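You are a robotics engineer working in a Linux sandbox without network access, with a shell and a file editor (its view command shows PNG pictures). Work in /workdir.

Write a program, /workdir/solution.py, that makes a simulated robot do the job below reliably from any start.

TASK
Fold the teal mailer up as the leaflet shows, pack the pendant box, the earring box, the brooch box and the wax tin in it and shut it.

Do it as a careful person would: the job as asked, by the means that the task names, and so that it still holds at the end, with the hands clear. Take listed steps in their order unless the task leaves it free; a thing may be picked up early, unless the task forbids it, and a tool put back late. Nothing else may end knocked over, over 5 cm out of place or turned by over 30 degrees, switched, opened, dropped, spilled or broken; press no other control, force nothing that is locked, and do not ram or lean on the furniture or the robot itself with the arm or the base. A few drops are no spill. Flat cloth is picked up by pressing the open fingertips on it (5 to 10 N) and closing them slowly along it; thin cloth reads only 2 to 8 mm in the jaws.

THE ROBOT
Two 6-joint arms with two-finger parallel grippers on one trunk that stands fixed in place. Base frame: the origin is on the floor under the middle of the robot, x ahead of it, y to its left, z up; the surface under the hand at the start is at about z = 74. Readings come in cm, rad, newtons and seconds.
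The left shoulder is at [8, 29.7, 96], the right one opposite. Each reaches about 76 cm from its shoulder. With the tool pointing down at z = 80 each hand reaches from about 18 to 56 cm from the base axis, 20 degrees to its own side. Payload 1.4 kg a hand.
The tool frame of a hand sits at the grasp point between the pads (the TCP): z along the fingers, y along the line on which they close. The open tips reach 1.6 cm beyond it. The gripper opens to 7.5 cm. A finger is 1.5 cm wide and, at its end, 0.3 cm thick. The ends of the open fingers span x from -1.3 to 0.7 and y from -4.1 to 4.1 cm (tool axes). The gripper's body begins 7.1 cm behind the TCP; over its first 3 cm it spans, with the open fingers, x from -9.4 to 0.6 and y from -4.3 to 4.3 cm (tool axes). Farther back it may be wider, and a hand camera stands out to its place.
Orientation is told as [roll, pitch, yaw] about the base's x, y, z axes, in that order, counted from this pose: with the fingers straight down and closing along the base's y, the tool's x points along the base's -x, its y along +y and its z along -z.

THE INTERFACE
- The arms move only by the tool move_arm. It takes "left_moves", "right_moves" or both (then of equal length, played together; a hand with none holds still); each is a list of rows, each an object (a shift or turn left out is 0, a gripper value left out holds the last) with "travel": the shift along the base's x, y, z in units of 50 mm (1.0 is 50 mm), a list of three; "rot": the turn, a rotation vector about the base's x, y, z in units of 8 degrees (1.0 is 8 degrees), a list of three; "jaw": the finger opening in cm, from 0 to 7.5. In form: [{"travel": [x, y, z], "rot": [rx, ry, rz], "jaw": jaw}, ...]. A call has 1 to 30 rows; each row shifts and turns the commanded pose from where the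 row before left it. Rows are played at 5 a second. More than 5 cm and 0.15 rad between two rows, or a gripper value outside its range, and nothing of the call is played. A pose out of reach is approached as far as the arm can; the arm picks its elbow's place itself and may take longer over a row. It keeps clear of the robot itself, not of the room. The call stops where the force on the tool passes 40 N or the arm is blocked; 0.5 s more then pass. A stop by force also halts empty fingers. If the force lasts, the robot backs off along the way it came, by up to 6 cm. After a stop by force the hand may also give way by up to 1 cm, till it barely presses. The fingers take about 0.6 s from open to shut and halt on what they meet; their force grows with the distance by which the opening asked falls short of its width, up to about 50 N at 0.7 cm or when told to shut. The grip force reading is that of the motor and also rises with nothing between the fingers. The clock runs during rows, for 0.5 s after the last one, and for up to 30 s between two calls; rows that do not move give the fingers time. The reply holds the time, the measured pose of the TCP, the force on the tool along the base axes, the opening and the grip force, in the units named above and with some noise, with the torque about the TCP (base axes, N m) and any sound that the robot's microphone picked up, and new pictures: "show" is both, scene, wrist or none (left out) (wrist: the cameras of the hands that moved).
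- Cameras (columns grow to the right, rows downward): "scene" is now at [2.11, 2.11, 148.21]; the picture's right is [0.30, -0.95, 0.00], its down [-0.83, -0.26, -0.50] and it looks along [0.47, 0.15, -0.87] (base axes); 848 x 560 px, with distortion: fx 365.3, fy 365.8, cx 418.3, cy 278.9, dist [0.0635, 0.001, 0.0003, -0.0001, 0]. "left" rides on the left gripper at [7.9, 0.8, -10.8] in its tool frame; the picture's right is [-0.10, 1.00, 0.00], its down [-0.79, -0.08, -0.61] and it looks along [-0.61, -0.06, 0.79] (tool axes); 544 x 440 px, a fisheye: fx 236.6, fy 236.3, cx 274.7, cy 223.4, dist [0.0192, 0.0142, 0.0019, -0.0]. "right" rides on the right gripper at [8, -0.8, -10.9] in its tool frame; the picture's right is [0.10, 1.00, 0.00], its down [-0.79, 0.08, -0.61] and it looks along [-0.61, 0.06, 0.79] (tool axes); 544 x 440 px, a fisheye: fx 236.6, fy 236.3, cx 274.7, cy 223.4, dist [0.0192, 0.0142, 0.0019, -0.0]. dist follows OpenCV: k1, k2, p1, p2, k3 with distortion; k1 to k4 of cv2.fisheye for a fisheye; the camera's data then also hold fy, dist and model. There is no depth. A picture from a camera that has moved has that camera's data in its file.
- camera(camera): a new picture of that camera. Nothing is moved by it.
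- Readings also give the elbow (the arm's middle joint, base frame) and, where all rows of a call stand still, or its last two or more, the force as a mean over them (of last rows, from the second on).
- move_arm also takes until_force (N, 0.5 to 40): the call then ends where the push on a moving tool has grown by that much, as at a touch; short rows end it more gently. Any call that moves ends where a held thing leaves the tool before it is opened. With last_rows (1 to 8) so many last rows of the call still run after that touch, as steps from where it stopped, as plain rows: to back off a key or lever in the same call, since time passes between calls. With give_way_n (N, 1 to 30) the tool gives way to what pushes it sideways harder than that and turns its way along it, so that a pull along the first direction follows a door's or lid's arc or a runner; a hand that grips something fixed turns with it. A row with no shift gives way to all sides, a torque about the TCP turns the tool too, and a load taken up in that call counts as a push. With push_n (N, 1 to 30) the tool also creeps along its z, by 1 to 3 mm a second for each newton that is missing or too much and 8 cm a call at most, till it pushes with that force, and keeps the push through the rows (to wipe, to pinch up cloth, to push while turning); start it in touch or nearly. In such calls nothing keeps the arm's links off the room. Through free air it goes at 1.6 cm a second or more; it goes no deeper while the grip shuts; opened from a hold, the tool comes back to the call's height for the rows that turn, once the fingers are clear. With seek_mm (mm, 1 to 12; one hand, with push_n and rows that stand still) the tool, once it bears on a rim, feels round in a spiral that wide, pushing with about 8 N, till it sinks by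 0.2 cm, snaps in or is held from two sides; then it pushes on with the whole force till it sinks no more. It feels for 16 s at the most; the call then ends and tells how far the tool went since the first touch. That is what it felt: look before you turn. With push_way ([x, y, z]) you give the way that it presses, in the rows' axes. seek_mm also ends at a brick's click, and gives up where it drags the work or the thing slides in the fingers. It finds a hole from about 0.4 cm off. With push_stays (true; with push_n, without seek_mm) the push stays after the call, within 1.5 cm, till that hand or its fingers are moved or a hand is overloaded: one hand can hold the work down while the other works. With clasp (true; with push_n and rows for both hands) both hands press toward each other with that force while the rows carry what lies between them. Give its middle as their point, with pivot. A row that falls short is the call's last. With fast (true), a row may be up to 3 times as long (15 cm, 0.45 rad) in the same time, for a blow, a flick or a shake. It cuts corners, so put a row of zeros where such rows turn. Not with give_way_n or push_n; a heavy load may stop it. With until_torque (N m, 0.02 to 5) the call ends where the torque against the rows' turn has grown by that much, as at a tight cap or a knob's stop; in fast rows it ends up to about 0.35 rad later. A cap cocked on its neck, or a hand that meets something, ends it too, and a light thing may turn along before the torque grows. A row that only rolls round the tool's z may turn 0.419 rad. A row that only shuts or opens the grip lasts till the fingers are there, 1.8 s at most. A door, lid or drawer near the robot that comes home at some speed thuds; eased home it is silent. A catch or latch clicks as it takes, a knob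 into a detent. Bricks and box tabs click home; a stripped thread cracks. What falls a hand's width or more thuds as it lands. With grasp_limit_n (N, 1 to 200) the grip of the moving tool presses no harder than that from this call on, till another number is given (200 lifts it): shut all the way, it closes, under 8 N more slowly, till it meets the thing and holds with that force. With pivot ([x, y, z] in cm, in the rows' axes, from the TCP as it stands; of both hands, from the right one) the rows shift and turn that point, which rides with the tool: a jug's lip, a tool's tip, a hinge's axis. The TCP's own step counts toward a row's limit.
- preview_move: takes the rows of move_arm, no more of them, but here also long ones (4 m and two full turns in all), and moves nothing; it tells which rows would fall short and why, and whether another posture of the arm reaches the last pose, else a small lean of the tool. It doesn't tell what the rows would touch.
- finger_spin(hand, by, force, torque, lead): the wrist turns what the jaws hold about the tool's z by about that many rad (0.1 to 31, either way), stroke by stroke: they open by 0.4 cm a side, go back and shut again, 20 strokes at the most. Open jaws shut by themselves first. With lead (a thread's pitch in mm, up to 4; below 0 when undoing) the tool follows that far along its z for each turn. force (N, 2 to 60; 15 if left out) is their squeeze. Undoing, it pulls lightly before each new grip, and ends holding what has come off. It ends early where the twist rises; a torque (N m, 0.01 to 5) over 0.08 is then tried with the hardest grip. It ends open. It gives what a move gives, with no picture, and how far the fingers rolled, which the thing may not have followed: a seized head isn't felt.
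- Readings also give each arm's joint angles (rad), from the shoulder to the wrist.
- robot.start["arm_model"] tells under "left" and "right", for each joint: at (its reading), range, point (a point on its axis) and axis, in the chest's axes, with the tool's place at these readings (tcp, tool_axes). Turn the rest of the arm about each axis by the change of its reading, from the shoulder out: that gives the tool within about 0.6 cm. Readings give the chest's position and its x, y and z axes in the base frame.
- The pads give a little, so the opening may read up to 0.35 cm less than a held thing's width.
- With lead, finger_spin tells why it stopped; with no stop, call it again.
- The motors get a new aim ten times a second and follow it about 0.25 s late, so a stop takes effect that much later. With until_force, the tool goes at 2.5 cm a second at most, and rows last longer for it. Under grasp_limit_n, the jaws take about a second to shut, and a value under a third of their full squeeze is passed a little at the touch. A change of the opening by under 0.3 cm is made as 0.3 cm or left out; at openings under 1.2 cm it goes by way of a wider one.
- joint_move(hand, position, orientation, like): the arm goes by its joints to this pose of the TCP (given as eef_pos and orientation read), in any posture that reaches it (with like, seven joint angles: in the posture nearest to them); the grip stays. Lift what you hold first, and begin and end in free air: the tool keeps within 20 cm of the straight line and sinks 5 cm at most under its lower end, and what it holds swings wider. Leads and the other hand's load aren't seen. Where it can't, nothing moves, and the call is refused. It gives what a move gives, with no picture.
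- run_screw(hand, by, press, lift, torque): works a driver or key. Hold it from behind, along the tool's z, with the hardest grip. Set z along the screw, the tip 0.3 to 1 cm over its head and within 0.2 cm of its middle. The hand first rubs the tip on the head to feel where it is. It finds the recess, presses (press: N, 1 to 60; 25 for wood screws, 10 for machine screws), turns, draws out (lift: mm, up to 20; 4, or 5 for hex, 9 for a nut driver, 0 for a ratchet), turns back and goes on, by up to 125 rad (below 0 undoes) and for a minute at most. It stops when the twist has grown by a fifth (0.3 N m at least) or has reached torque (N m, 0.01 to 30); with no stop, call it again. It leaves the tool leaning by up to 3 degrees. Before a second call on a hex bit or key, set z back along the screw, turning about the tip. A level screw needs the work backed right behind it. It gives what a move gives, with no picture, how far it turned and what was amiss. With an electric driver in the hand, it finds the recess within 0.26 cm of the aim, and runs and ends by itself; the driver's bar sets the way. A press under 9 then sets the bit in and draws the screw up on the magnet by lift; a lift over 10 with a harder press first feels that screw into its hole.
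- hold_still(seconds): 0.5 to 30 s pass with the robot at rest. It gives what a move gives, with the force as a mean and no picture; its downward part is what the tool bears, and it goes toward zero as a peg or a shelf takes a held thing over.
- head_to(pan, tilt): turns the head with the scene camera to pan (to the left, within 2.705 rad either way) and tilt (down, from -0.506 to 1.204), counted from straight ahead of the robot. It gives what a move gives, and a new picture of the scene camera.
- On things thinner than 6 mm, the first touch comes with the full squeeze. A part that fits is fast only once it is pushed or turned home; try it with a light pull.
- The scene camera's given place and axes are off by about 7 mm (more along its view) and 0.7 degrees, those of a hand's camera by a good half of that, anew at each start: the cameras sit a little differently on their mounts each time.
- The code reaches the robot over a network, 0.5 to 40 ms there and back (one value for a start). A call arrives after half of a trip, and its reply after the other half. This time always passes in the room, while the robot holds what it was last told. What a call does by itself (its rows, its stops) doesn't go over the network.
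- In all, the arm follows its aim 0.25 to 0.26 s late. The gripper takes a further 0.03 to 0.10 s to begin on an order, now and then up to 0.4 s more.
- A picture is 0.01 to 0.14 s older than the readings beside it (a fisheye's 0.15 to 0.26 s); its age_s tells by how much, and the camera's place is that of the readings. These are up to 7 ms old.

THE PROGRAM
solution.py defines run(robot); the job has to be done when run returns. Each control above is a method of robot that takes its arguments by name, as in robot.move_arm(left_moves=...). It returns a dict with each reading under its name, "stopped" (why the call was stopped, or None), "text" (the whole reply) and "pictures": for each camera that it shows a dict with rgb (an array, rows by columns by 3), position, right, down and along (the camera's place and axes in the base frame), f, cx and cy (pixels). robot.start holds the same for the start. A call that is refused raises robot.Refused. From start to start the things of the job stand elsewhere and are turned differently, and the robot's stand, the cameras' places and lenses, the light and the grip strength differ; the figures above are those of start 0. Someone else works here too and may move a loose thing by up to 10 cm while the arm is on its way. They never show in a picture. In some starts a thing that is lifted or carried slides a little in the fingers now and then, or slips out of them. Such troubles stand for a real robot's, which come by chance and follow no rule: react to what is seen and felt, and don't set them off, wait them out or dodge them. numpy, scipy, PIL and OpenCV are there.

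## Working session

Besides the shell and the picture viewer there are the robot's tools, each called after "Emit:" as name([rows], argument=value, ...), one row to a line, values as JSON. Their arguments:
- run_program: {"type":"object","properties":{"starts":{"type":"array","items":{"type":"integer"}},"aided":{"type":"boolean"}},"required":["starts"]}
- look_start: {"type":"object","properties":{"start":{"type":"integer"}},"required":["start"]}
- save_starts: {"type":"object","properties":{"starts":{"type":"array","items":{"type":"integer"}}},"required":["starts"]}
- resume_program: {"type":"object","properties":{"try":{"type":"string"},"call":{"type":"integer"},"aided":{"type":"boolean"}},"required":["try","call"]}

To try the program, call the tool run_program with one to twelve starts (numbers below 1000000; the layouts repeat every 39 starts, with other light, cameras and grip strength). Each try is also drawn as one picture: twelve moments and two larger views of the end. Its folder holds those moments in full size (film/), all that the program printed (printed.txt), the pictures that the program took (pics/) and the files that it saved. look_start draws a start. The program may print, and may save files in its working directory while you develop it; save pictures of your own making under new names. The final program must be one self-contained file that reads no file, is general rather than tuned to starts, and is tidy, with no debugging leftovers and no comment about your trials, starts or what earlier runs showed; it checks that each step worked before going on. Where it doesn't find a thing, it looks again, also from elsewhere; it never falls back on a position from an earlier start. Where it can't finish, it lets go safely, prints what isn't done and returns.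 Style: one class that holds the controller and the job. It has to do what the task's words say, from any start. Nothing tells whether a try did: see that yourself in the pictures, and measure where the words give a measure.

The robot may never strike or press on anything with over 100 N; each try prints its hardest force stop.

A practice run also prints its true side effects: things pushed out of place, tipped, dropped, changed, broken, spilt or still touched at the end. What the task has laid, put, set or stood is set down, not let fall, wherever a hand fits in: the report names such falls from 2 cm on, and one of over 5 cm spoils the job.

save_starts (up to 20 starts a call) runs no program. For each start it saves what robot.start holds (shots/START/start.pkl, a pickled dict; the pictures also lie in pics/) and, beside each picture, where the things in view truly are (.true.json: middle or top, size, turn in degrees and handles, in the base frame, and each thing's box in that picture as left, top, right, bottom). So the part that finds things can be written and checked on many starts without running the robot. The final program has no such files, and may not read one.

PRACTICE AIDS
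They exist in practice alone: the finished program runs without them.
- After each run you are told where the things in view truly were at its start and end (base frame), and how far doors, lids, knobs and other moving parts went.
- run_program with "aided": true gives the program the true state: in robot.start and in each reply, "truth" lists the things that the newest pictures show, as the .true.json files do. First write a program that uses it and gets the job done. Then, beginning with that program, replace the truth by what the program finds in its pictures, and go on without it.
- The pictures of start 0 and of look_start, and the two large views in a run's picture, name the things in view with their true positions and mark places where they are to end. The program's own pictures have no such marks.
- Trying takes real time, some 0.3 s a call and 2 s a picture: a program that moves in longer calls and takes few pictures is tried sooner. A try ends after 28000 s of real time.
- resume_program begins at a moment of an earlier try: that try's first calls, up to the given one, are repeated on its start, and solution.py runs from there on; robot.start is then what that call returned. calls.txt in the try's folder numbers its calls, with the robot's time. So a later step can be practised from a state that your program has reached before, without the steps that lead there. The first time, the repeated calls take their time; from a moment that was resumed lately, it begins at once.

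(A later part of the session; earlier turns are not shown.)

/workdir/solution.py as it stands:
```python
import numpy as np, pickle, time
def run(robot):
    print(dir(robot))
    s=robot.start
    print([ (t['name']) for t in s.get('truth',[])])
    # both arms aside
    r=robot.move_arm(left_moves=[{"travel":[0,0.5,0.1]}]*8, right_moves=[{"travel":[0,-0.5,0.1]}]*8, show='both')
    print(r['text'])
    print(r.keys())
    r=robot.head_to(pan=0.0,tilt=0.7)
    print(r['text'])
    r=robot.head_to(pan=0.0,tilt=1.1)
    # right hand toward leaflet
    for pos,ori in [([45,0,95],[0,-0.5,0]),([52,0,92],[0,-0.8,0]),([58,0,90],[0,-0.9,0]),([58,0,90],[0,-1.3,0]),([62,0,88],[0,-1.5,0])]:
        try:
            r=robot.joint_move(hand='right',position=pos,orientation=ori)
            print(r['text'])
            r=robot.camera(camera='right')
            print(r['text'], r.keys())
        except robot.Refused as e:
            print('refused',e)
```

View /tmp/a.png

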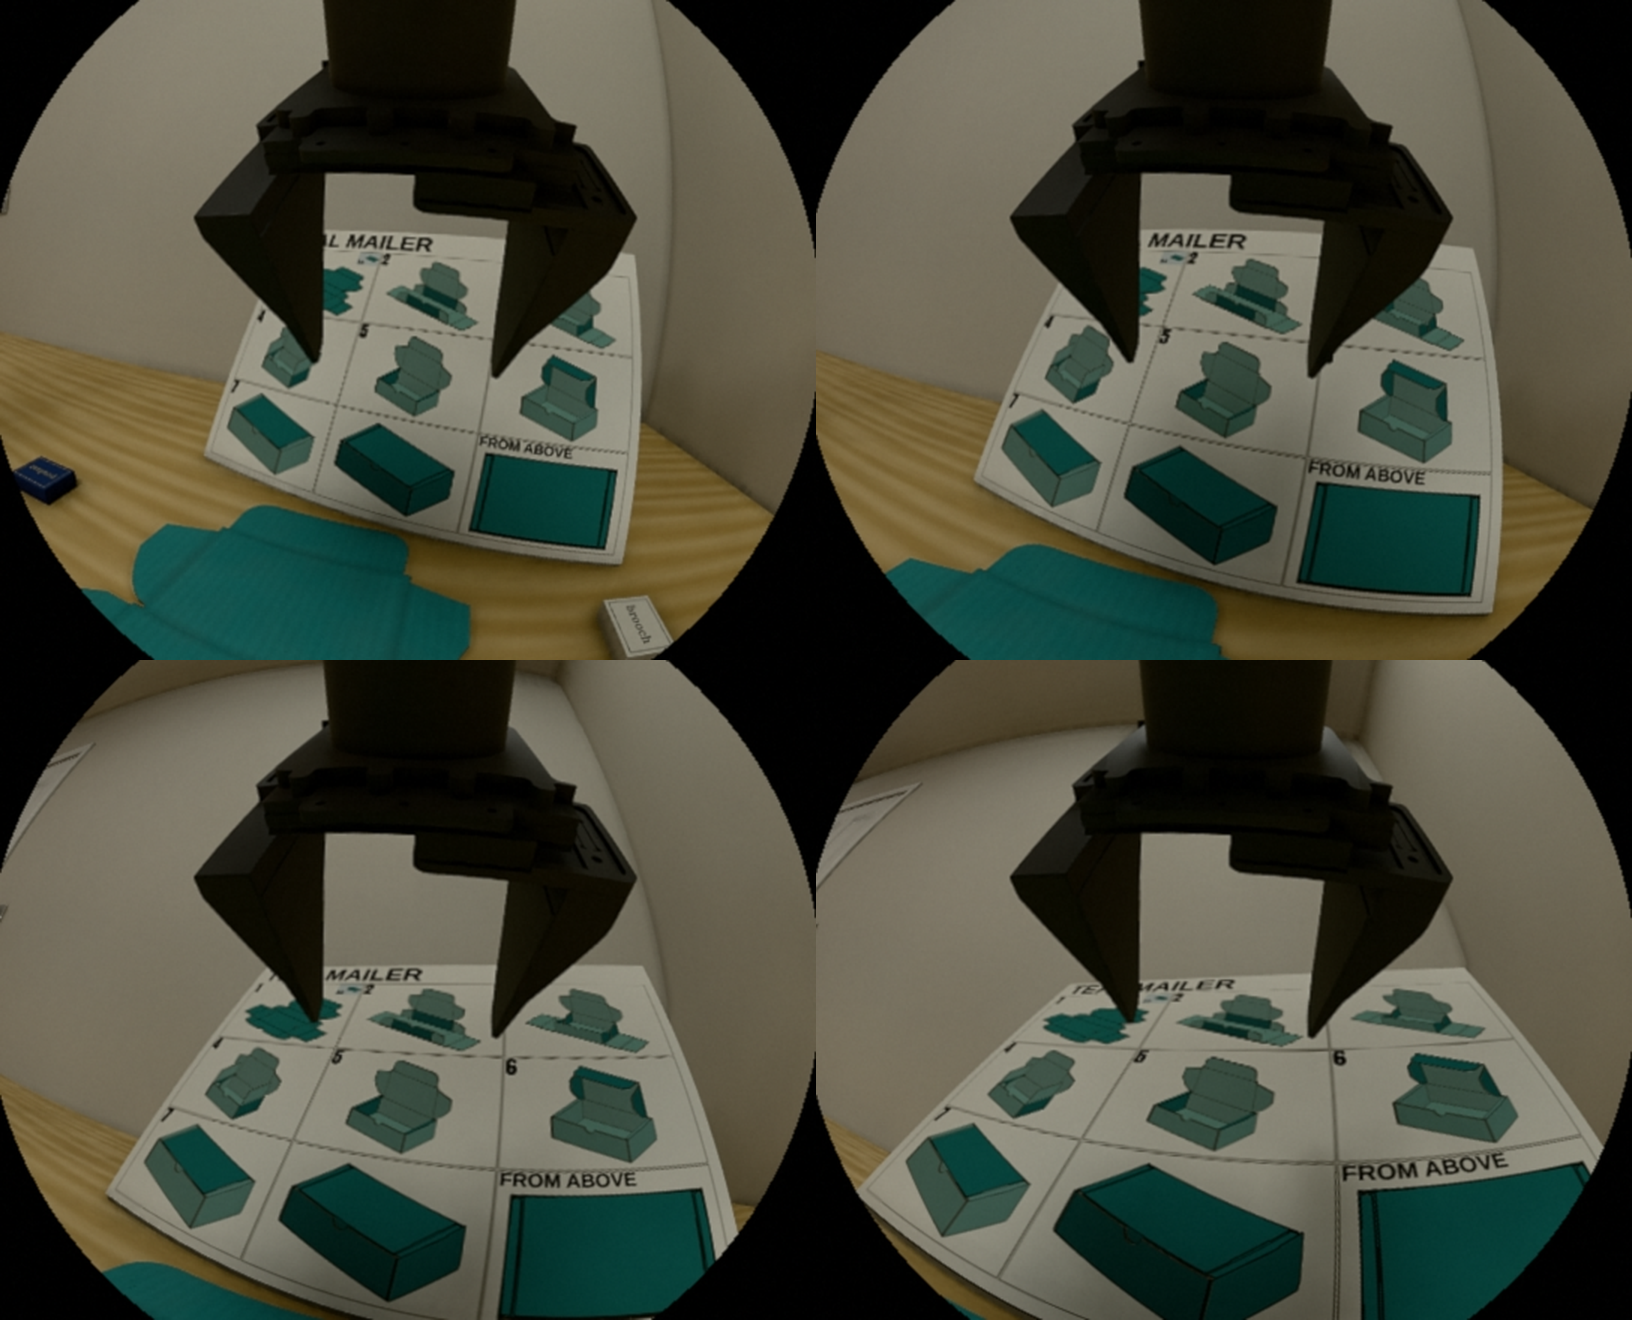

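View /tmp/b.png

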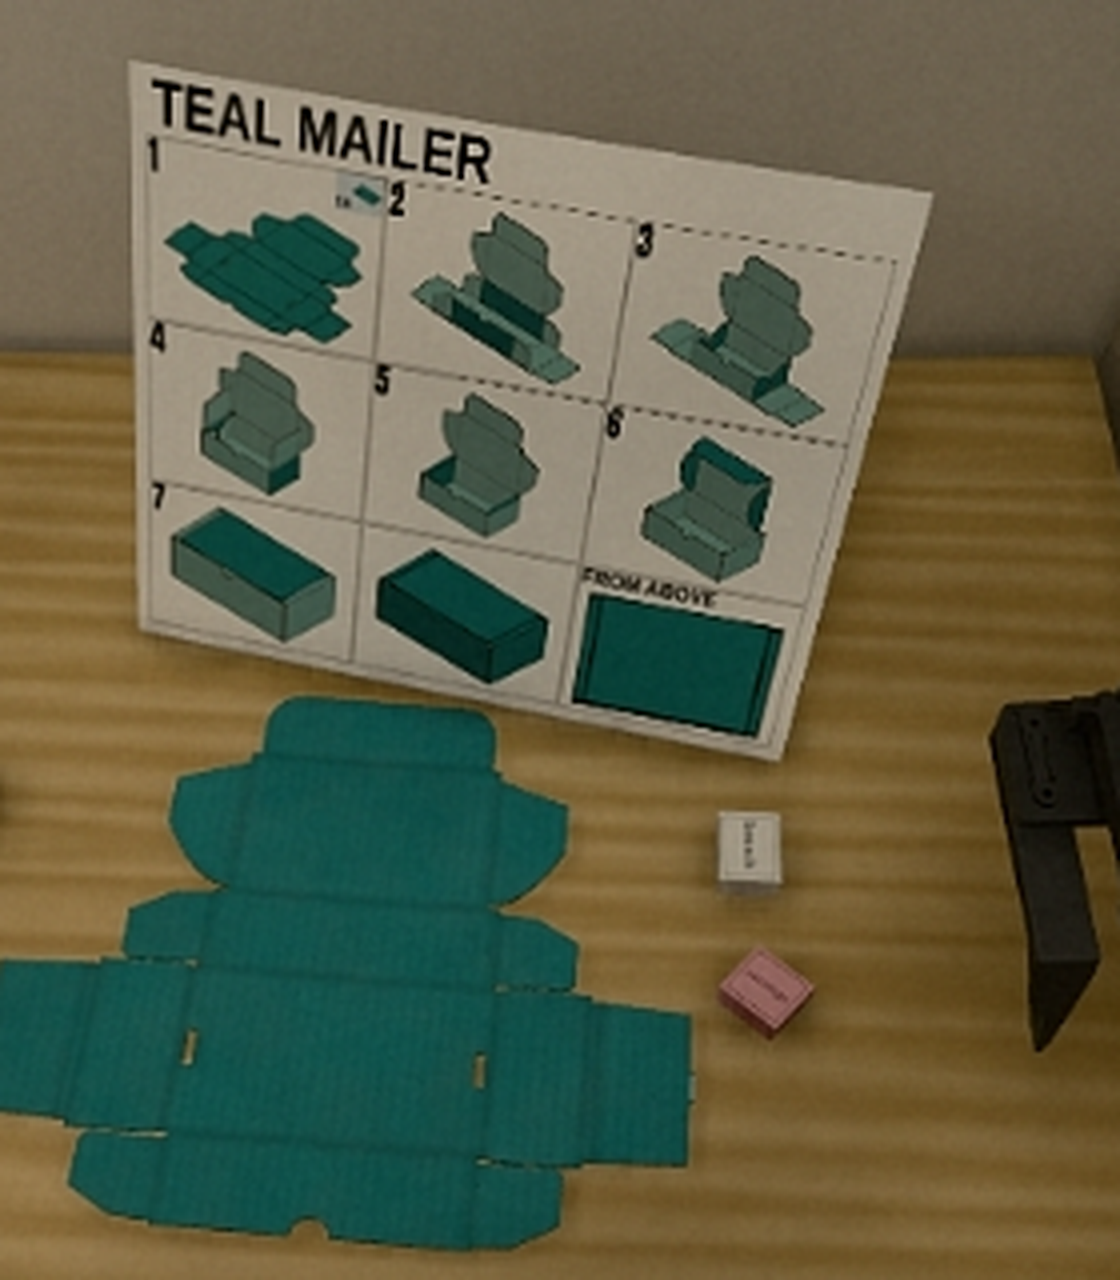

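```bash
mkdir -p /workdir/dev && cd /workdir && cat > dev/lib0.py <<'EOF'
import numpy as np, pickle, json
from scipy.spatial.transform import Rotation as Rot
R0=np.diag([-1.,1,-1])
def rpy2R(o): return Rot.from_euler('xyz',o).as_matrix()@R0
def R2rpy(R): return Rot.from_matrix(R@R0).as_euler('xyz')
def ori(r=0,p=0,y=0): return rpy2R(np.radians([r,p,y]))
np.set_printoptions(precision=2,suppress=True,linewidth=200)
class C:
    def __init__(s,robot):
        s.rb=robot; s.r=robot.start; s.T={}
        s.cmd={h:s.pose(h) for h in('left','right')}
        s.upd(s.r)
    def upd(s,r):
        if 'left_eef_pos' in r: s.r=r
        for t in r.get('truth',[]): s.T[t['name'].replace('teal mailer ','')]=t
        s.last=r
        return r
    def pose(s,h): return np.array(s.r[h+'_eef_pos'],float), rpy2R(s.r[h+'_orientation'])
    def rows(s,h,p,R,n,jaw=None):
        p0,Rc=s.cmd[h]
        d=(np.array(p,float)-p0)/n; w=Rot.from_matrix(R@Rc.T).as_rotvec()/n
        row={'travel':(d/5).tolist(),'rot':(np.degrees(w)/8).tolist()}
        if jaw is not None: row['jaw']=jaw
        s.cmd[h]=(np.array(p,float),R)
        return [row]*n
    def go(s,h,p=None,R=None,jaw=None,step=3.,n=None,**kw):
        p0,Rc=s.cmd[h]
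        p=p0 if p is None else np.array(p,float); R=Rc if R is None else R
        if n is None: n=int(max(1,np.ceil(np.linalg.norm(p-p0)/step),np.ceil(Rot.from_matrix(R@Rc.T).magnitude()/0.13)))
        rows=s.rows(h,p,R,n,jaw)
        return s.upd(s.rb.move_arm(**{h+'_moves':rows},**kw))
    def jm(s,h,p,R):
        r=s.upd(s.rb.joint_move(hand=h,position=list(map(float,p)),orientation=R2rpy(R).tolist()))
        s.cmd[h]=(np.array(p,float),R); return r
    def st(s,h,tag=''):
        r=s.r
        ex=[l for l in r['text'].split('\n') if not any(l.startswith(k) for k in ('t:','left_','right_','chest','head','left joints','right joints'))]
        print(tag,h[0],'t',r['t'],'cmd',s.cmd[h][0],'at',np.array(r[h+'_eef_pos']),np.degrees(r[h+'_orientation']).round(1),'F',r[h+'_force'],'gap',r[h+'_finger_gap'],r['stopped'] or '',ex or '')
EOF
cat > dev/e1.py <<'EOF'
def run(robot):
    c=C(robot)
    c.go('left',[30,30,95],jaw=0)
    c.go('right',[33,-22,85],ori(),jaw=0); c.st('right')
    c.go('right',[33,-22,78]); c.st('right')
    for z in [77,76.5,76,75.7,75.4,75.1,74.8,74.5,74.2,73.9]:
        c.go('right',[33,-22,z]); c.st('right')
    c.go('right'); c.st('right','zero')
    c.upd(robot.hold_still(seconds=2)); c.st('right','hold')
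    c.go('right',[33,-22,74.5]); c.st('right')
    c.go('right',[33,-22,75.1]); c.st('right')
    c.go('right',[33,-20,75.1],n=4); c.st('right')
    c.go('right',[33,-20,77]); c.st('right')
    c.go('right',[33,-20,73],until_force=3); c.st('right','until')
    c.go('right'); c.st('right','zero')
    c.cmd['right']=c.pose('right')
    c.go('right',c.cmd['right'][0]+[0,0,3]); c.st('right','up3')
    c.go('right',[33,-22,90]); c.st('right')
    # look at the left gripper with the right camera
    c.go('left',[38,12,86],ori()); 
    c.jm('right',[38,-2,84],ori(0,-50,90)); c.st('right'); c.st('left')
    for y,j in [(0,7.5),(0,0),(-90,0),(-90,7.5),(60,7.5)]:
        c.go('left',[38,12,86],ori(0,0,y),jaw=j); c.go('left',n=3); c.st('left')
        if j==7.5 and y==0: c.go('right',jaw=7.5,n=4)
        c.upd(robot.camera(camera='right'))
    c.upd(robot.camera(camera='scene'))
EOF
cat dev/lib0.py dev/e1.py > solution.py
```

```text
(no output)
```

Emit:
run_program(starts=[0], aided=true)

```text
start 0: the program ran to its end; ended at 44 s after 42 calls; force stops 0; side effects: none; picture: runs/004_start0/film.png
truly, at the start (base frame, cm): teal mailer middle [36.8, 8.3, 74.1], turned -95.0 degrees; pendant box middle [53.7, 33.1, 74.9], turned 94.0 degrees; teal mailer inside top [37.2, 8.3, 74.3], turned -95.0 degrees; earring box middle [40.8, -16.0, 74.9], turned -132.0 degrees; brooch box middle [50.2, -15.8, 74.9], turned 177.0 degrees; wax tin middle [46.0, 35.4, 74.8], turned 90.0 degrees; teal mailer right front ear middle [28.3, -1.8, 74.1], turned to -0.0 degrees (shut 90.0, open 0.0); teal mailer right wall top middle [35.7, -6.1, 74.1], turned to -0.0 degrees (shut 90.0, open 0.0); teal mailer right outer wall middle [35.9, -3.2, 74.1],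 turned to -0.0 degrees (shut 90.0, open 0.0); teal mailer right inner wall middle [35.4, -9.0, 74.1], turned to -0.0 degrees (shut 90.0, open 0.0); teal mailer front wall middle [29.1, 8.9, 74.1], turned to 0.0 degrees (shut 90.0, open 0.0); teal mailer left front ear middle [30.1, 19.6, 74.1], turned to -0.0 degrees (shut 90.0, open 0.0); teal mailer right back ear middle [43.6, -3.0, 74.1], turned to 0.0 degrees (shut 90.0, open 0.0); teal mailer left inner wall middle [38.2, 25.6, 74.1], turned to -0.0 degrees (shut 90.0, open 0.0); teal mailer left wall top middle [38.0, 22.7, 74.1], turned to -0.0 degrees (shut 90.0, open 0.0); teal mailer left outer wall middle [37.8, 19.8, 74.1], turned to -0.0 degrees (shut 90.0, open 0.0)
truly, at the end (base frame, cm): teal mailer middle [36.8, 8.3, 74.1], turned -95.0 degrees; pendant box middle [53.7, 33.1, 74.9], turned 94.0 degrees; teal mailer inside top [37.2, 8.3, 74.3], turned -95.0 degrees; earring box middle [40.8, -16.0, 74.9], turned -132.0 degrees; brooch box middle [50.2, -15.8, 74.9], turned 177.0 degrees; wax tin middle [46.0, 35.4, 74.8], turned 90.0 degrees; teal mailer right outer wall middle [35.9, -3.2, 74.1], turned to -0.0 degrees (shut 90.0, open 0.0); teal mailer right wall top middle [35.7, -6.1, 74.1], turned to -0.0 degrees (shut 90.0, open 0.0); teal mailer right back ear middle [43.6, -3.0, 74.1], turned to 0.0 degrees (shut 90.0, open 0.0); teal mailer right inner wall middle [35.4, -9.0, 74.1], turned to -0.0 degrees (shut 90.0, open 0.0); teal mailer right front ear middle [28.3, -1.8, 74.1], turned to -0.0 degrees (shut 90.0, open 0.0); teal mailer left outer wall middle [37.8, 19.8, 74.1], turned to -0.0 degrees (shut 90.0, open 0.0); teal mailer back wall middle [44.6, 7.7, 74.1], turned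 to -0.0 degrees (shut 90.0, open 0.0); teal mailer left back ear middle [45.3, 18.4, 74.1], turned to 0.0 degrees (shut 90.0, open 0.0); teal mailer front wall middle [29.1, 8.9, 74.1], turned to 0.0 degrees (shut 90.0, open 0.0); teal mailer left wall top middle [38.0, 22.7, 74.1], turned to -0.0 degrees (shut 90.0, open 0.0)
truly, parts that move: teal mailer right front ear turns from 90 (shut) to 0 (open) degrees: -0 at the start, -0 to -0 on the way, -0 at the end; teal mailer right wall top turns from 90 (shut) to 0 (open) degrees: -0 at the start, -0 to -0 on the way, -0 at the end; teal mailer right outer wall turns from 90 (shut) to 0 (open) degrees: -0 at the start, -0 to -0 on the way, -0 at the end; teal mailer right inner wall turns from 90 (shut) to 0 (open) degrees: -0 at the start, -0 to -0 on the way, -0 at the end; teal mailer front wall turns from 90 (shut) to 0 (open) degrees: 0 at the start, 0 to 0 on the way, 0 at the end; teal mailer left front ear turns from 90 (shut) to 0 (open) degrees: -0 at the start, -0 to -0 on the way, -0 at the end; teal mailer right back ear turns from 90 (shut) to 0 (open) degrees: 0 at the start, 0 to 0 on the way, 0 at the end; teal mailer left inner wall turns from 90 (shut) to 0 (open) degrees: -0 at the start, -0 to -0 on the way, -0 at the end
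 -22.   74.8] at [ 32.88 -22.14  75.47] [-0.3  0.3 -0.1] F [0.4, -0.5, 22.1] gap 0.0  
 r t 9.9 cmd [ 33.  -22.   74.5] at [ 32.67 -22.18  75.37] [-0.5  1.  -0.1] F [1.9, -0.7, 27.4] gap 0.0  
 r t 10.6 cmd [ 33.  -22.   74.2] at [ 32.5  -22.2   75.18] [-0.5  1.5  0. ] F [1.6, -0.2, 30.1] gap 0.0  
 r t 11.3 cmd [ 33.  -22.   73.9] at [ 32.43 -22.23  75.05] [-0.6  1.8  0. ] F [2.5, -0.1, 36.1] gap 0.0  
zero r t 12.0 cmd [ 33.  -22.   73.9] at [ 32.43 -22.23  75.05] [-0.6  1.8  0. ] F [1.0, -1.0, 35.9] gap 0.0  
hold r t 14.6 cmd [ 33.  -22.   73.9] at [ 32.43 -22.22  75.05] [-0.6  1.8  0. ] F [1.5, -0.4, 36.5] gap 0.0  
 r t 15.3 cmd [ 33.  -22.   74.5] at [ 32.65 -22.18  75.37] [-0.3  1.  -0.1] F [3.2, -0.2, 27.0] gap 0.0  
 r t 16.0 cmd [ 33.  -22.   75.1] at [ 32.89 -22.06  75.56] [-0.2  0.4  0.1] F [2.6, -0.1, 14.5] gap 0.0  
 r t 17.3 cmd [ 33.  -20.   75.1] at [ 32.82 -21.73  75.51] [-4.4  0.1  1.7] F [0.9, -6.3, 11.0] gap 0.0  
 r t 18.0 cmd [ 33. -20.  77.] at [ 32.98 -20.2   76.94] [-0.5  0.   0.3] F [2.4, 0.5, -1.3] gap 0.0  
until r t 19.6 cmd [ 33. -20.  73.] at [ 32.99 -20.11  75.62] [-0.5  0.2  0.3] F [-1.7, -0.6, 0.9] gap 0.0 stopped in row 2 (right hand): the force on the tool changed by as much as was asked; the commanded pose now lies on the row's line, as far along as the tool got ["stopped in row 2 (right hand): the force on the tool changed by as much as was asked; the commanded pose now lies on the row's line, as far along as the tool got"]
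zero r t 20.3 cmd [ 33. -20.  73.] at [ 32.99 -20.07  75.62] [-0.5  0.1  0.3] F [-0.2, -0.2, 0.2] gap 0.0  
up3 r t 21.0 cmd [ 32.99 -20.07  78.62] at [ 33.07 -19.98  78.6 ] [-0.2  0.3  0. ] F [0.2, 0.3, -1.9] gap 0.0  
 r t 22.3 cmd [ 33. -22.  90.] at [ 33.13 -21.85  89.91] [-0.2  0.3 -0.3] F [-0.2, -0.4, -1.1] gap 0.0  
 r t 25.5 cmd [38. -2. 84.] at [38.06 -1.98 84.05] [  0.  -50.2  89.9] F [1.0, -0.6, 1.4] gap 0.0  
 l t 25.5 cmd [38. 12. 86.] at [37.84 11.74 86.02] [-0.1  0.  -0.1] F [-0.6, 0.0, 0.0] gap 0.0  
 l t 27.9 cmd [38. 12. 86.] at [37.82 11.77 85.99] [0.1 0.1 0. ] F [0.4, -0.2, 0.5] gap 7.48  
 l t 31.9 cmd [38. 12. 86.] at [37.87 11.71 86.02] [0.1 0.  0. ] F [-1.8, 0.6, 0.3] gap 0.0  
 l t 36.2 cmd [38. 12. 86.] at [37.86 11.95 86.02] [  0.1   0.3 -89.6] F [-1.2, -0.6, -0.2] gap 0.0  
 l t 38.4 cmd [38. 12. 86.] at [37.92 11.95 86.01] [  0.1   0.3 -89.8] F [-0.9, 1.2, 0.0] gap 7.48  
 l t 44.2 cmd [38. 12. 86.] at [37.8  11.99 85.95] [ 0.2  0.  60. ] F [1.7, -1.1, 0.1] gap 7.48
```

```bash
cd /workdir && head -9 runs/004_start0/printed.txt; ls runs/004_start0/pics; python3 -c "
from PIL import Image
import glob
f=sorted(glob.glob('runs/004_start0/pics/*_right.png'))[1:]
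W=Image.new('RGB',(544*3,440*2))
for i,n in enumerate(f):
    im=Image.open(n).rotate(180).point(lambda v:int(255*(v/255)**0.55))
    W.paste(im,((i%3)*544,(i//3)*440))
W.paste(Image.open(sorted(glob.glob('runs/004_start0/pics/*_scene.png'))[-1]).crop((200,100,744,540)).point(lambda v:int(255*(v/255)**0.55)),(1088,440))
W.save('/tmp/a.png')
"
```

```text
 r t 3.0 cmd [ 33. -22.  85.] at [ 33.05 -22.06  85.08] [-0.2 -0.1 -0.2] F [0.7, 0.1, 0.6] gap 0.0  
 r t 4.2 cmd [ 33. -22.  78.] at [ 32.94 -22.03  77.99] [-0.2 -0.1 -0.2] F [-1.2, -0.8, 1.4] gap 0.0  
 r t 4.9 cmd [ 33. -22.  77.] at [ 32.96 -22.11  76.97] [-0.2  0.  -0.2] F [0.6, 0.1, 0.9] gap 0.0  
 r t 5.6 cmd [ 33.  -22.   76.5] at [ 32.96 -22.11  76.51] [-0.3  0.  -0.1] F [-0.3, 0.2, 1.0] gap 0.0  
 r t 6.3 cmd [ 33. -22.  76.] at [ 32.96 -22.08  75.98] [-0.3  0.  -0.1] F [-0.6, -0.4, 1.1] gap 0.0  
 r t 7.0 cmd [ 33.  -22.   75.7] at [ 32.98 -22.09  75.7 ] [-0.2  0.  -0.1] F [1.0, 0.4, 1.3] gap 0.0  
 r t 7.8 cmd [ 33.  -22.   75.4] at [ 32.96 -22.18  75.56] [-0.2  0.  -0.2] F [0.0, 0.2, 5.8] gap 0.0  
 r t 8.5 cmd [ 33.  -22.   75.1] at [ 32.92 -22.14  75.51] [-0.3  0.2 -0.1] F [-0.3, 0.4, 15.7] gap 0.0  
 r t 9.2 cmd [ 33.  -22.   74.8] at [ 32.88 -22.14  75.47] [-0.3  0.3 -0.1] F [0.4, -0.5, 22.1] gap 0.0  
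000_left.json
000_left.png
000_right.json
000_right.png
000_scene.json
000_scene.png
034_right.json
034_right.png
037_right.json
037_right.png
041_right.json
041_right.png
044_right.json
044_right.png
048_right.json
048_right.png
049_scene.json
049_scene.png
```

View /tmp/a.png

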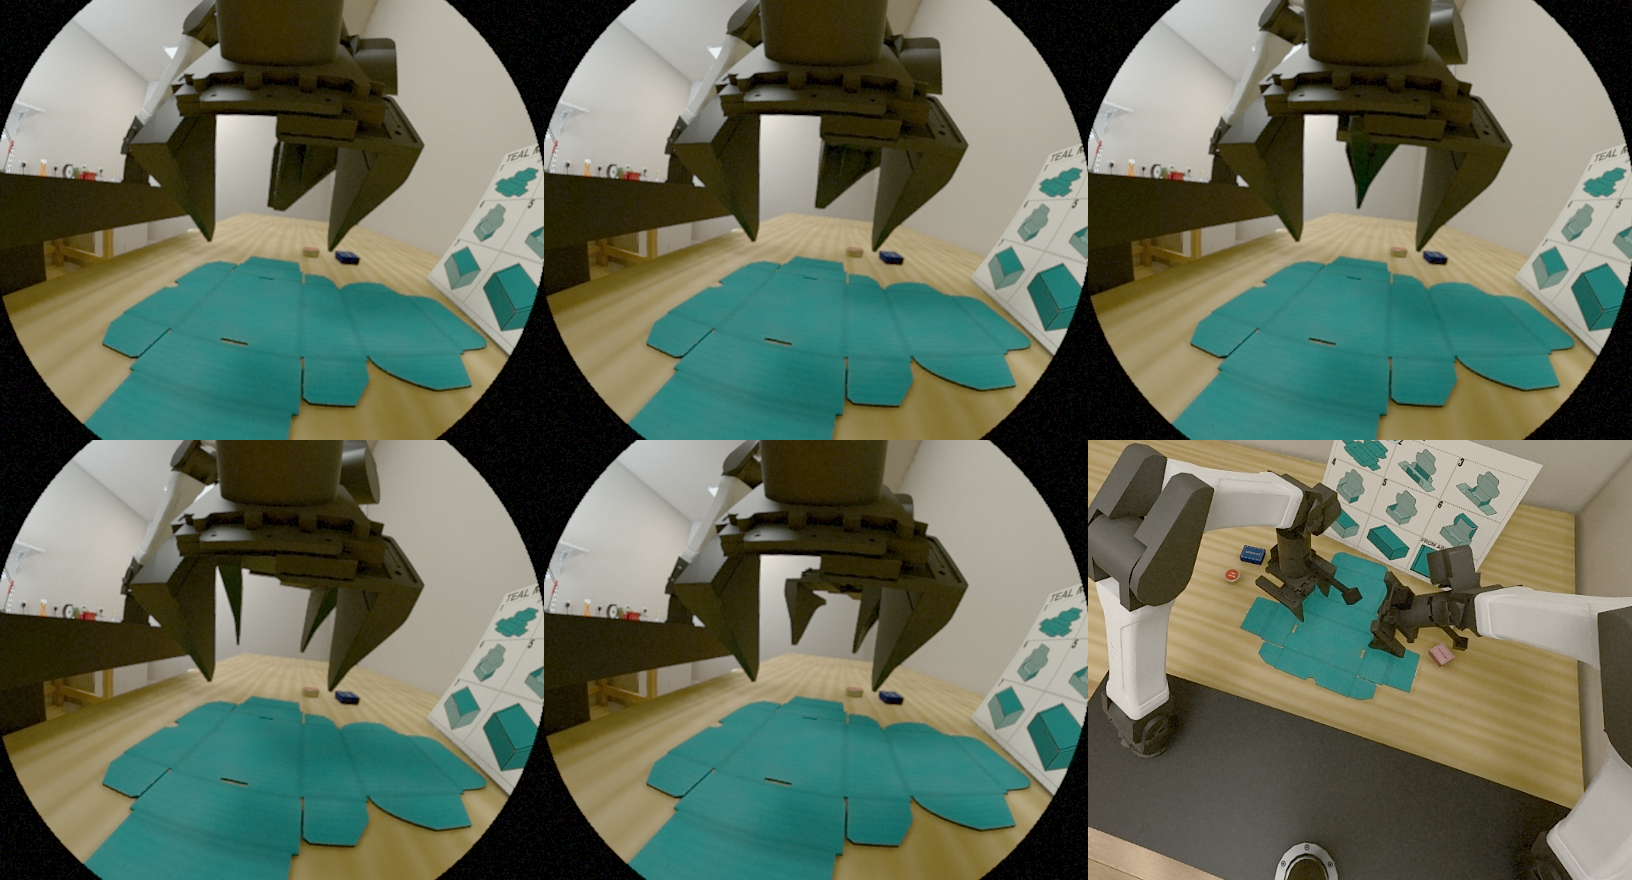

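```bash
cd /workdir && cat > dev/e1.py <<'EOF'
def run(robot):
    c=C(robot)
    c.go('left',[38,30,95],jaw=0)
    c.go('right',[38,-10,96],jaw=7.5)
    out=[]
    def pic(cam):
        r=c.upd(robot.camera(camera=cam)); out.append((cam,r['pictures'][cam],{k:v for k,v in c.r.items() if k!='pictures'},r.get('truth')))
    c.jm('right',[38,-4,95],ori(0,-45,90))
    c.go('left',[38,8,80],ori()); 
    for y,j in [(0,0),(0,7.5),(-90,0),(-90,7.5)]:
        c.go('left',[38,8,80],ori(0,0,y),jaw=j); c.go('left',n=3)
        pic('right')
    c.go('left',[38,30,92],ori());
    for p,o in [([36,4,84],(0,30,0)),([50,4,84],(0,25,0)),([36,-4,82],(0,20,0)),([40,4,92],(0,20,0))]:
        try:
            c.jm('right',p,ori(*o)); c.go('right',n=2); c.st('right'); pic('right')
        except robot.Refused as e: print(e)
    c.jm('right',[32,-25,92],ori())
    for p,o in [([38,16,84],(0,25,0)),([40,8,92],(0,20,0))]:
        try:
            c.jm('left',p,ori(*o)); c.go('left',n=2); c.st('left'); pic('left')
        except robot.Refused as e: print(e)
    c.jm('left',[32,35,92],ori())
    c.upd(robot.head_to(pan=0.15,tilt=1.08)); pic('scene')
    pickle.dump(out,open('views.pkl','wb'))
EOF
cat dev/lib0.py dev/e1.py > solution.py
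```

```text
(no output)
```

Emit:
run_program(starts=[0], aided=true)

```text
start 0: the program ran to its end; ended at 28 s after 31 calls; force stops 0; side effects: none; picture: runs/005_start0/film.png
truly, at the start (base frame, cm): teal mailer middle [36.8, 8.3, 74.1], turned -95.0 degrees; pendant box middle [53.7, 33.1, 74.9], turned 94.0 degrees; teal mailer inside top [37.2, 8.3, 74.3], turned -95.0 degrees; earring box middle [40.8, -16.0, 74.9], turned -132.0 degrees; brooch box middle [50.2, -15.8, 74.9], turned 177.0 degrees; wax tin middle [46.0, 35.4, 74.8], turned 90.0 degrees; teal mailer right front ear middle [28.3, -1.8, 74.1], turned to -0.0 degrees (shut 90.0, open 0.0); teal mailer right wall top middle [35.7, -6.1, 74.1], turned to -0.0 degrees (shut 90.0, open 0.0); teal mailer right outer wall middle [35.9, -3.2, 74.1], turned to -0.0 degrees (shut 90.0, open 0.0); teal mailer right inner wall middle [35.4, -9.0, 74.1], turned to -0.0 degrees (shut 90.0, open 0.0); teal mailer front wall middle [29.1, 8.9, 74.1], turned to 0.0 degrees (shut 90.0, open 0.0); teal mailer left front ear middle [30.1, 19.6, 74.1], turned to -0.0 degrees (shut 90.0, open 0.0); teal mailer right back ear middle [43.6, -3.0, 74.1], turned to 0.0 degrees (shut 90.0, open 0.0); teal mailer left inner wall middle [38.2, 25.6, 74.1], turned to -0.0 degrees (shut 90.0, open 0.0); teal mailer left wall top middle [38.0, 22.7, 74.1], turned to -0.0 degrees (shut 90.0, open 0.0); teal mailer left outer wall middle [37.8, 19.8, 74.1], turned to -0.0 degrees (shut 90.0, open 0.0)
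truly, at the end (base frame, cm): teal mailer middle [36.8, 8.3, 74.1], turned -95.0 degrees; pendant box middle [53.7, 33.1, 74.9], turned 94.0 degrees; teal mailer inside top [37.2, 8.3, 74.3], turned -95.0 degrees; earring box middle [40.8, -16.0, 74.9], turned -132.0 degrees; brooch box middle [50.2, -15.8, 74.9], turned 177.0 degrees; wax tin middle [46.0, 35.4, 74.8], turned 90.0 degrees; teal mailer left inner wall middle [38.2, 25.6, 74.1], turned to -0.0 degrees (shut 90.0, open 0.0); teal mailer left wall top middle [38.0, 22.7, 74.1], turned to -0.0 degrees (shut 90.0, open 0.0); teal mailer left front ear middle [30.1, 19.6, 74.1], turned to -0.0 degrees (shut 90.0, open 0.0); teal mailer left outer wall middle [37.8, 19.8, 74.1], turned to -0.0 degrees (shut 90.0, open 0.0); teal mailer right inner wall middle [35.4, -9.0, 74.1], turned to -0.0 degrees (shut 90.0, open 0.0); teal mailer right wall top middle [35.7, -6.1, 74.1], turned to -0.0 degrees (shut 90.0, open 0.0); teal mailer left back ear middle [45.3, 18.4, 74.1], turned to 0.0 degrees (shut 90.0, open 0.0); teal mailer right outer wall middle [35.9, -3.2, 74.1], turned to -0.0 degrees (shut 90.0, open 0.0); teal mailer right front ear middle [28.3, -1.8, 74.1], turned to -0.0 degrees (shut 90.0, open 0.0); teal mailer right back ear middle [43.6, -3.0, 74.1], turned to 0.0 degrees (shut 90.0, open 0.0)
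truly, parts that move: teal mailer right front ear turns from 90 (shut) to 0 (open) degrees: -0 at the start, -0 to -0 on the way, -0 at the end; teal mailer right wall top turns from 90 (shut) to 0 (open) degrees: -0 at the start, -0 to -0 on the way, -0 at the end; teal mailer right outer wall turns from 90 (shut) to 0 (open) degrees: -0 at the start, -0 to -0 on the way, -0 at the end; teal mailer right inner wall turns from 90 (shut) to 0 (open) degrees: -0 at the start, -0 to -0 on the way, -0 at the end; teal mailer front wall turns from 90 (shut) to 0 (open) degrees: 0 at the start, 0 to 0 on the way, 0 at the end; teal mailer left front ear turns from 90 (shut) to 0 (open) degrees: -0 at the start, -0 to -0 on the way, -0 at the end; teal mailer right back ear turns from 90 (shut) to 0 (open) degrees: 0 at the start, 0 to 0 on the way, 0 at the end; teal mailer left inner wall turns from 90 (shut) to 0 (open) degrees: -0 at the start, -0 to -0 on the way, -0 at the end
it found no way there; nothing moved
it found no way there; nothing moved
 r t 22.3 cmd [36. -4. 82.] at [35.98 -3.97 82.08] [ 0.  20.   0.1] F [-1.1, -1.7, -0.4] gap 7.51  
it found no way there; nothing moved
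 l t 25.6 cmd [38. 16. 84.] at [38.01 15.98 84.04] [-0.1 24.9 -0.4] F [-0.6, 0.1, 0.5] gap 7.51  
it found no way there; nothing moved
```

```bash
cd /workdir && ls . runs/005_start0; cat > dev/cam.py <<'EOF'
import numpy as np, cv2
def project(c,P):
    P=np.asarray(P,float)
    d=P-np.asarray(c['position']); x=d@np.asarray(c['right']); y=d@np.asarray(c['down']); z=d@np.asarray(c['along'])
    k=c['dist']
    if c['model']=='fisheye':
        r=np.hypot(x,y); th=np.arctan2(r,z); t2=th*th
        s=th*(1+t2*(k[0]+t2*(k[1]+t2*(k[2]+t2*k[3]))))/np.maximum(r,1e-9)
        a,b=x*s,y*s
    else:
        x=x/z;y=y/z;r2=x*x+y*y; s=1+r2*(k[0]+r2*(k[1]+r2*k[4]))
        a=x*s+2*k[2]*x*y+k[3]*(r2+2*x*x); b=y*s+k[2]*(r2+2*y*y)+2*k[3]*x*y
    return np.stack([c['cx']+c['f']*a,c['cy']+c['fy']*b],-1)
def warp(c,O,A,B,ar,br,res):
    a=np.arange(ar[0],ar[1],res); b=np.arange(br[0],br[1],res)
    P=np.asarray(O)+a[None,:,None]*np.asarray(A)+b[:,None,None]*np.asarray(B)
    uv=project(c,P).astype(np.float32)
    return cv2.remap(c['rgb'],uv[...,0],uv[...,1],cv2.INTER_CUBIC)
def grid(im,ar,br,res,step=1,col=(255,0,0)):
    ov=im.copy()
    for a in np.arange(np.ceil(ar[0]),ar[1],step):
        x=int(round((a-ar[0])/res)); cv2.line(ov,(x,0),(x,im.shape[0]),col,1)
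    for b in np.arange(np.ceil(br[0]),br[1],step):
        y=int(round((b-br[0])/res)); cv2.line(ov,(0,y),(im.shape[1],y),col,1)
    im=cv2.addWeighted(im,0.8,ov,0.2,0)
    for a in np.arange(np.ceil(ar[0]),ar[1],step):
        cv2.putText(im,'%d'%a,(int((a-ar[0])/res)-6,12),0,0.35,(255,255,0),1)
    for b in np.arange(np.ceil(br[0]),br[1],step):
        cv2.putText(im,'%d'%b,(0,int((b-br[0])/res)+4),0,0.35,(255,255,0),1)
    return im
def gam(im,g=0.55): return (255*(im/255.)**g).astype(np.uint8)
def save(n,im): cv2.imwrite(n,im[...,::-1])
EOF
cat > /tmp/v.py <<'EOF'
import sys; sys.path.insert(0,'dev')
from cam import *; from lib0 import *
import glob
V=pickle.load(open(glob.glob('runs/005_start0/**/views.pkl',recursive=True)[0],'rb'))
ims=[]
for i,(cam,p,r,t) in enumerate(V[:4]):
    O=np.array(r['left_eef_pos']); R=rpy2R(r['left_orientation'])
    A=R[:,0] if i<2 else R[:,1]
    ar=(-11,11) if i<2 else (-8,8)
    ims.append(grid(gam(warp(p,O,A,R[:,2],ar,(-13,3),0.028),0.45),ar,(-13,3),0.028))
save('/tmp/a.png',np.vstack([np.hstack([ims[0],ims[2]]),np.hstack([ims[1],ims[3]])]))
EOF
python3 /tmp/v.py
```

```text
.:
dev
pics
runs
shots
solution.py
start0

runs/005_start0:
calls.txt
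film
film.png
pics
printed.txt
solution.py
views.pkl
```

View /tmp/a.png

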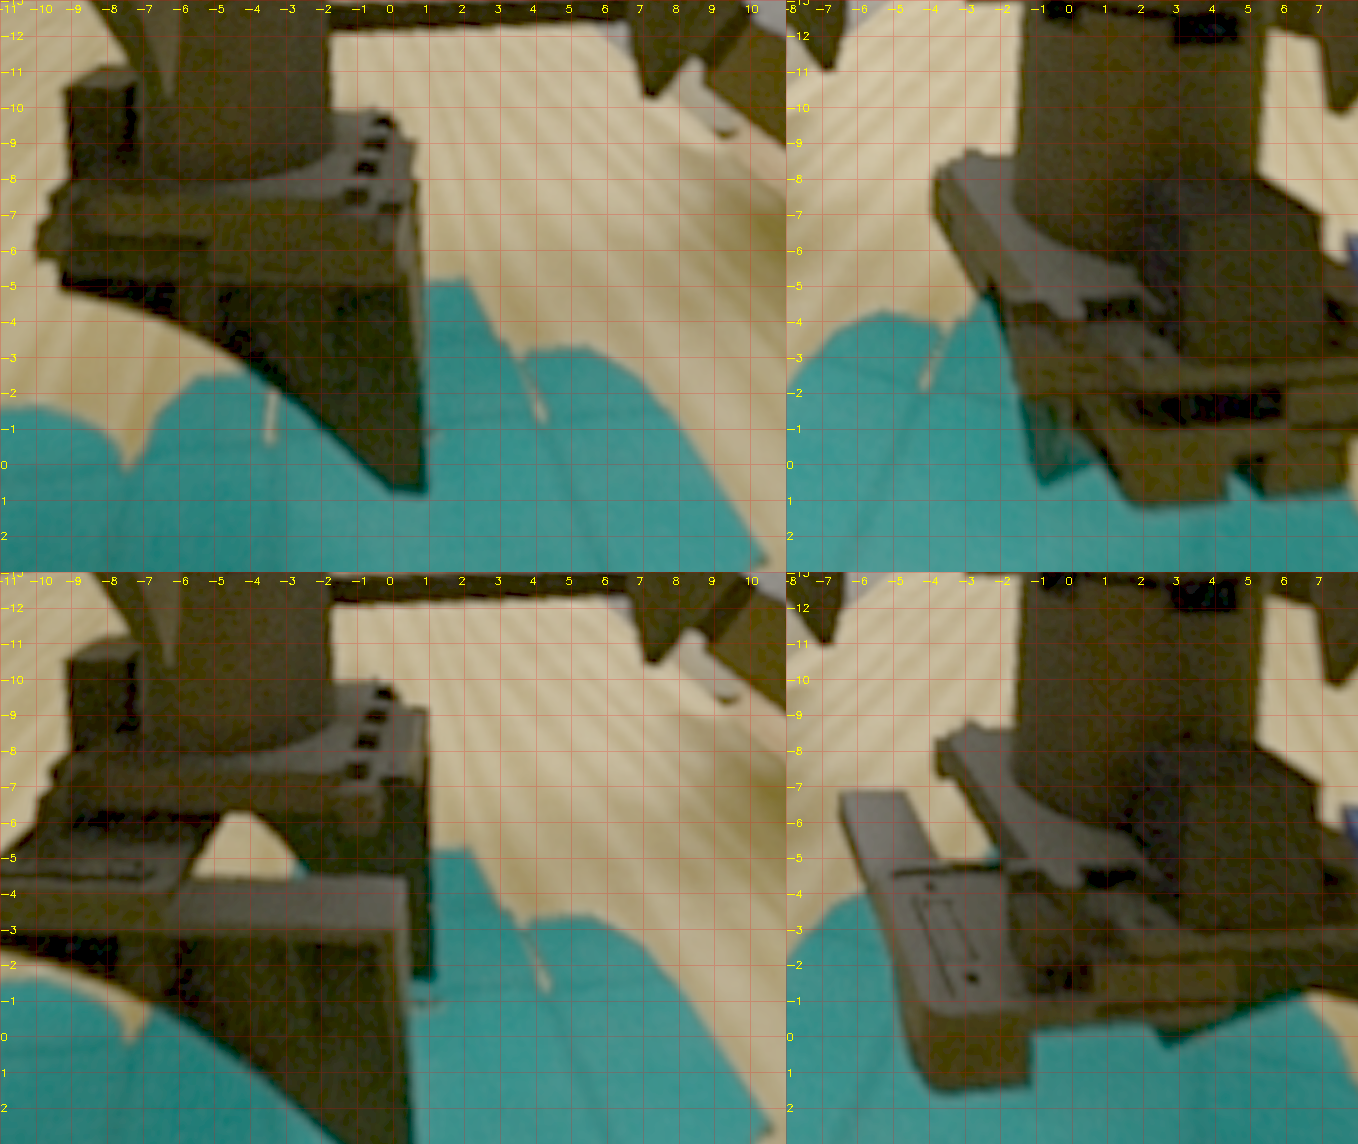

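```bash
cd /workdir && cat > /tmp/v.py <<'EOF'
import sys; sys.path.insert(0,'dev')
from cam import *; from lib0 import *
import glob
V=pickle.load(open('runs/005_start0/views.pkl','rb'))
a=np.radians(-4.75); U=np.array([np.cos(a),np.sin(a),0]); W=np.array([-np.sin(a),np.cos(a),0])
O=np.array([36.8,8.3,74.15])
ims=[]
for i,(cam,p,r,t) in enumerate(V[4:]):
    ims.append(grid(gam(warp(p,O,W,U,(-22,22),(-12,27),0.055),0.7),(-22,22),(-12,27),0.055,2))
save('/tmp/a.png',np.vstack([np.hstack([ims[0],ims[1]]),np.hstack([ims[2],ims[2]*0])]))
EOF
python3 /tmp/v.py
```

```text
(no output)
```

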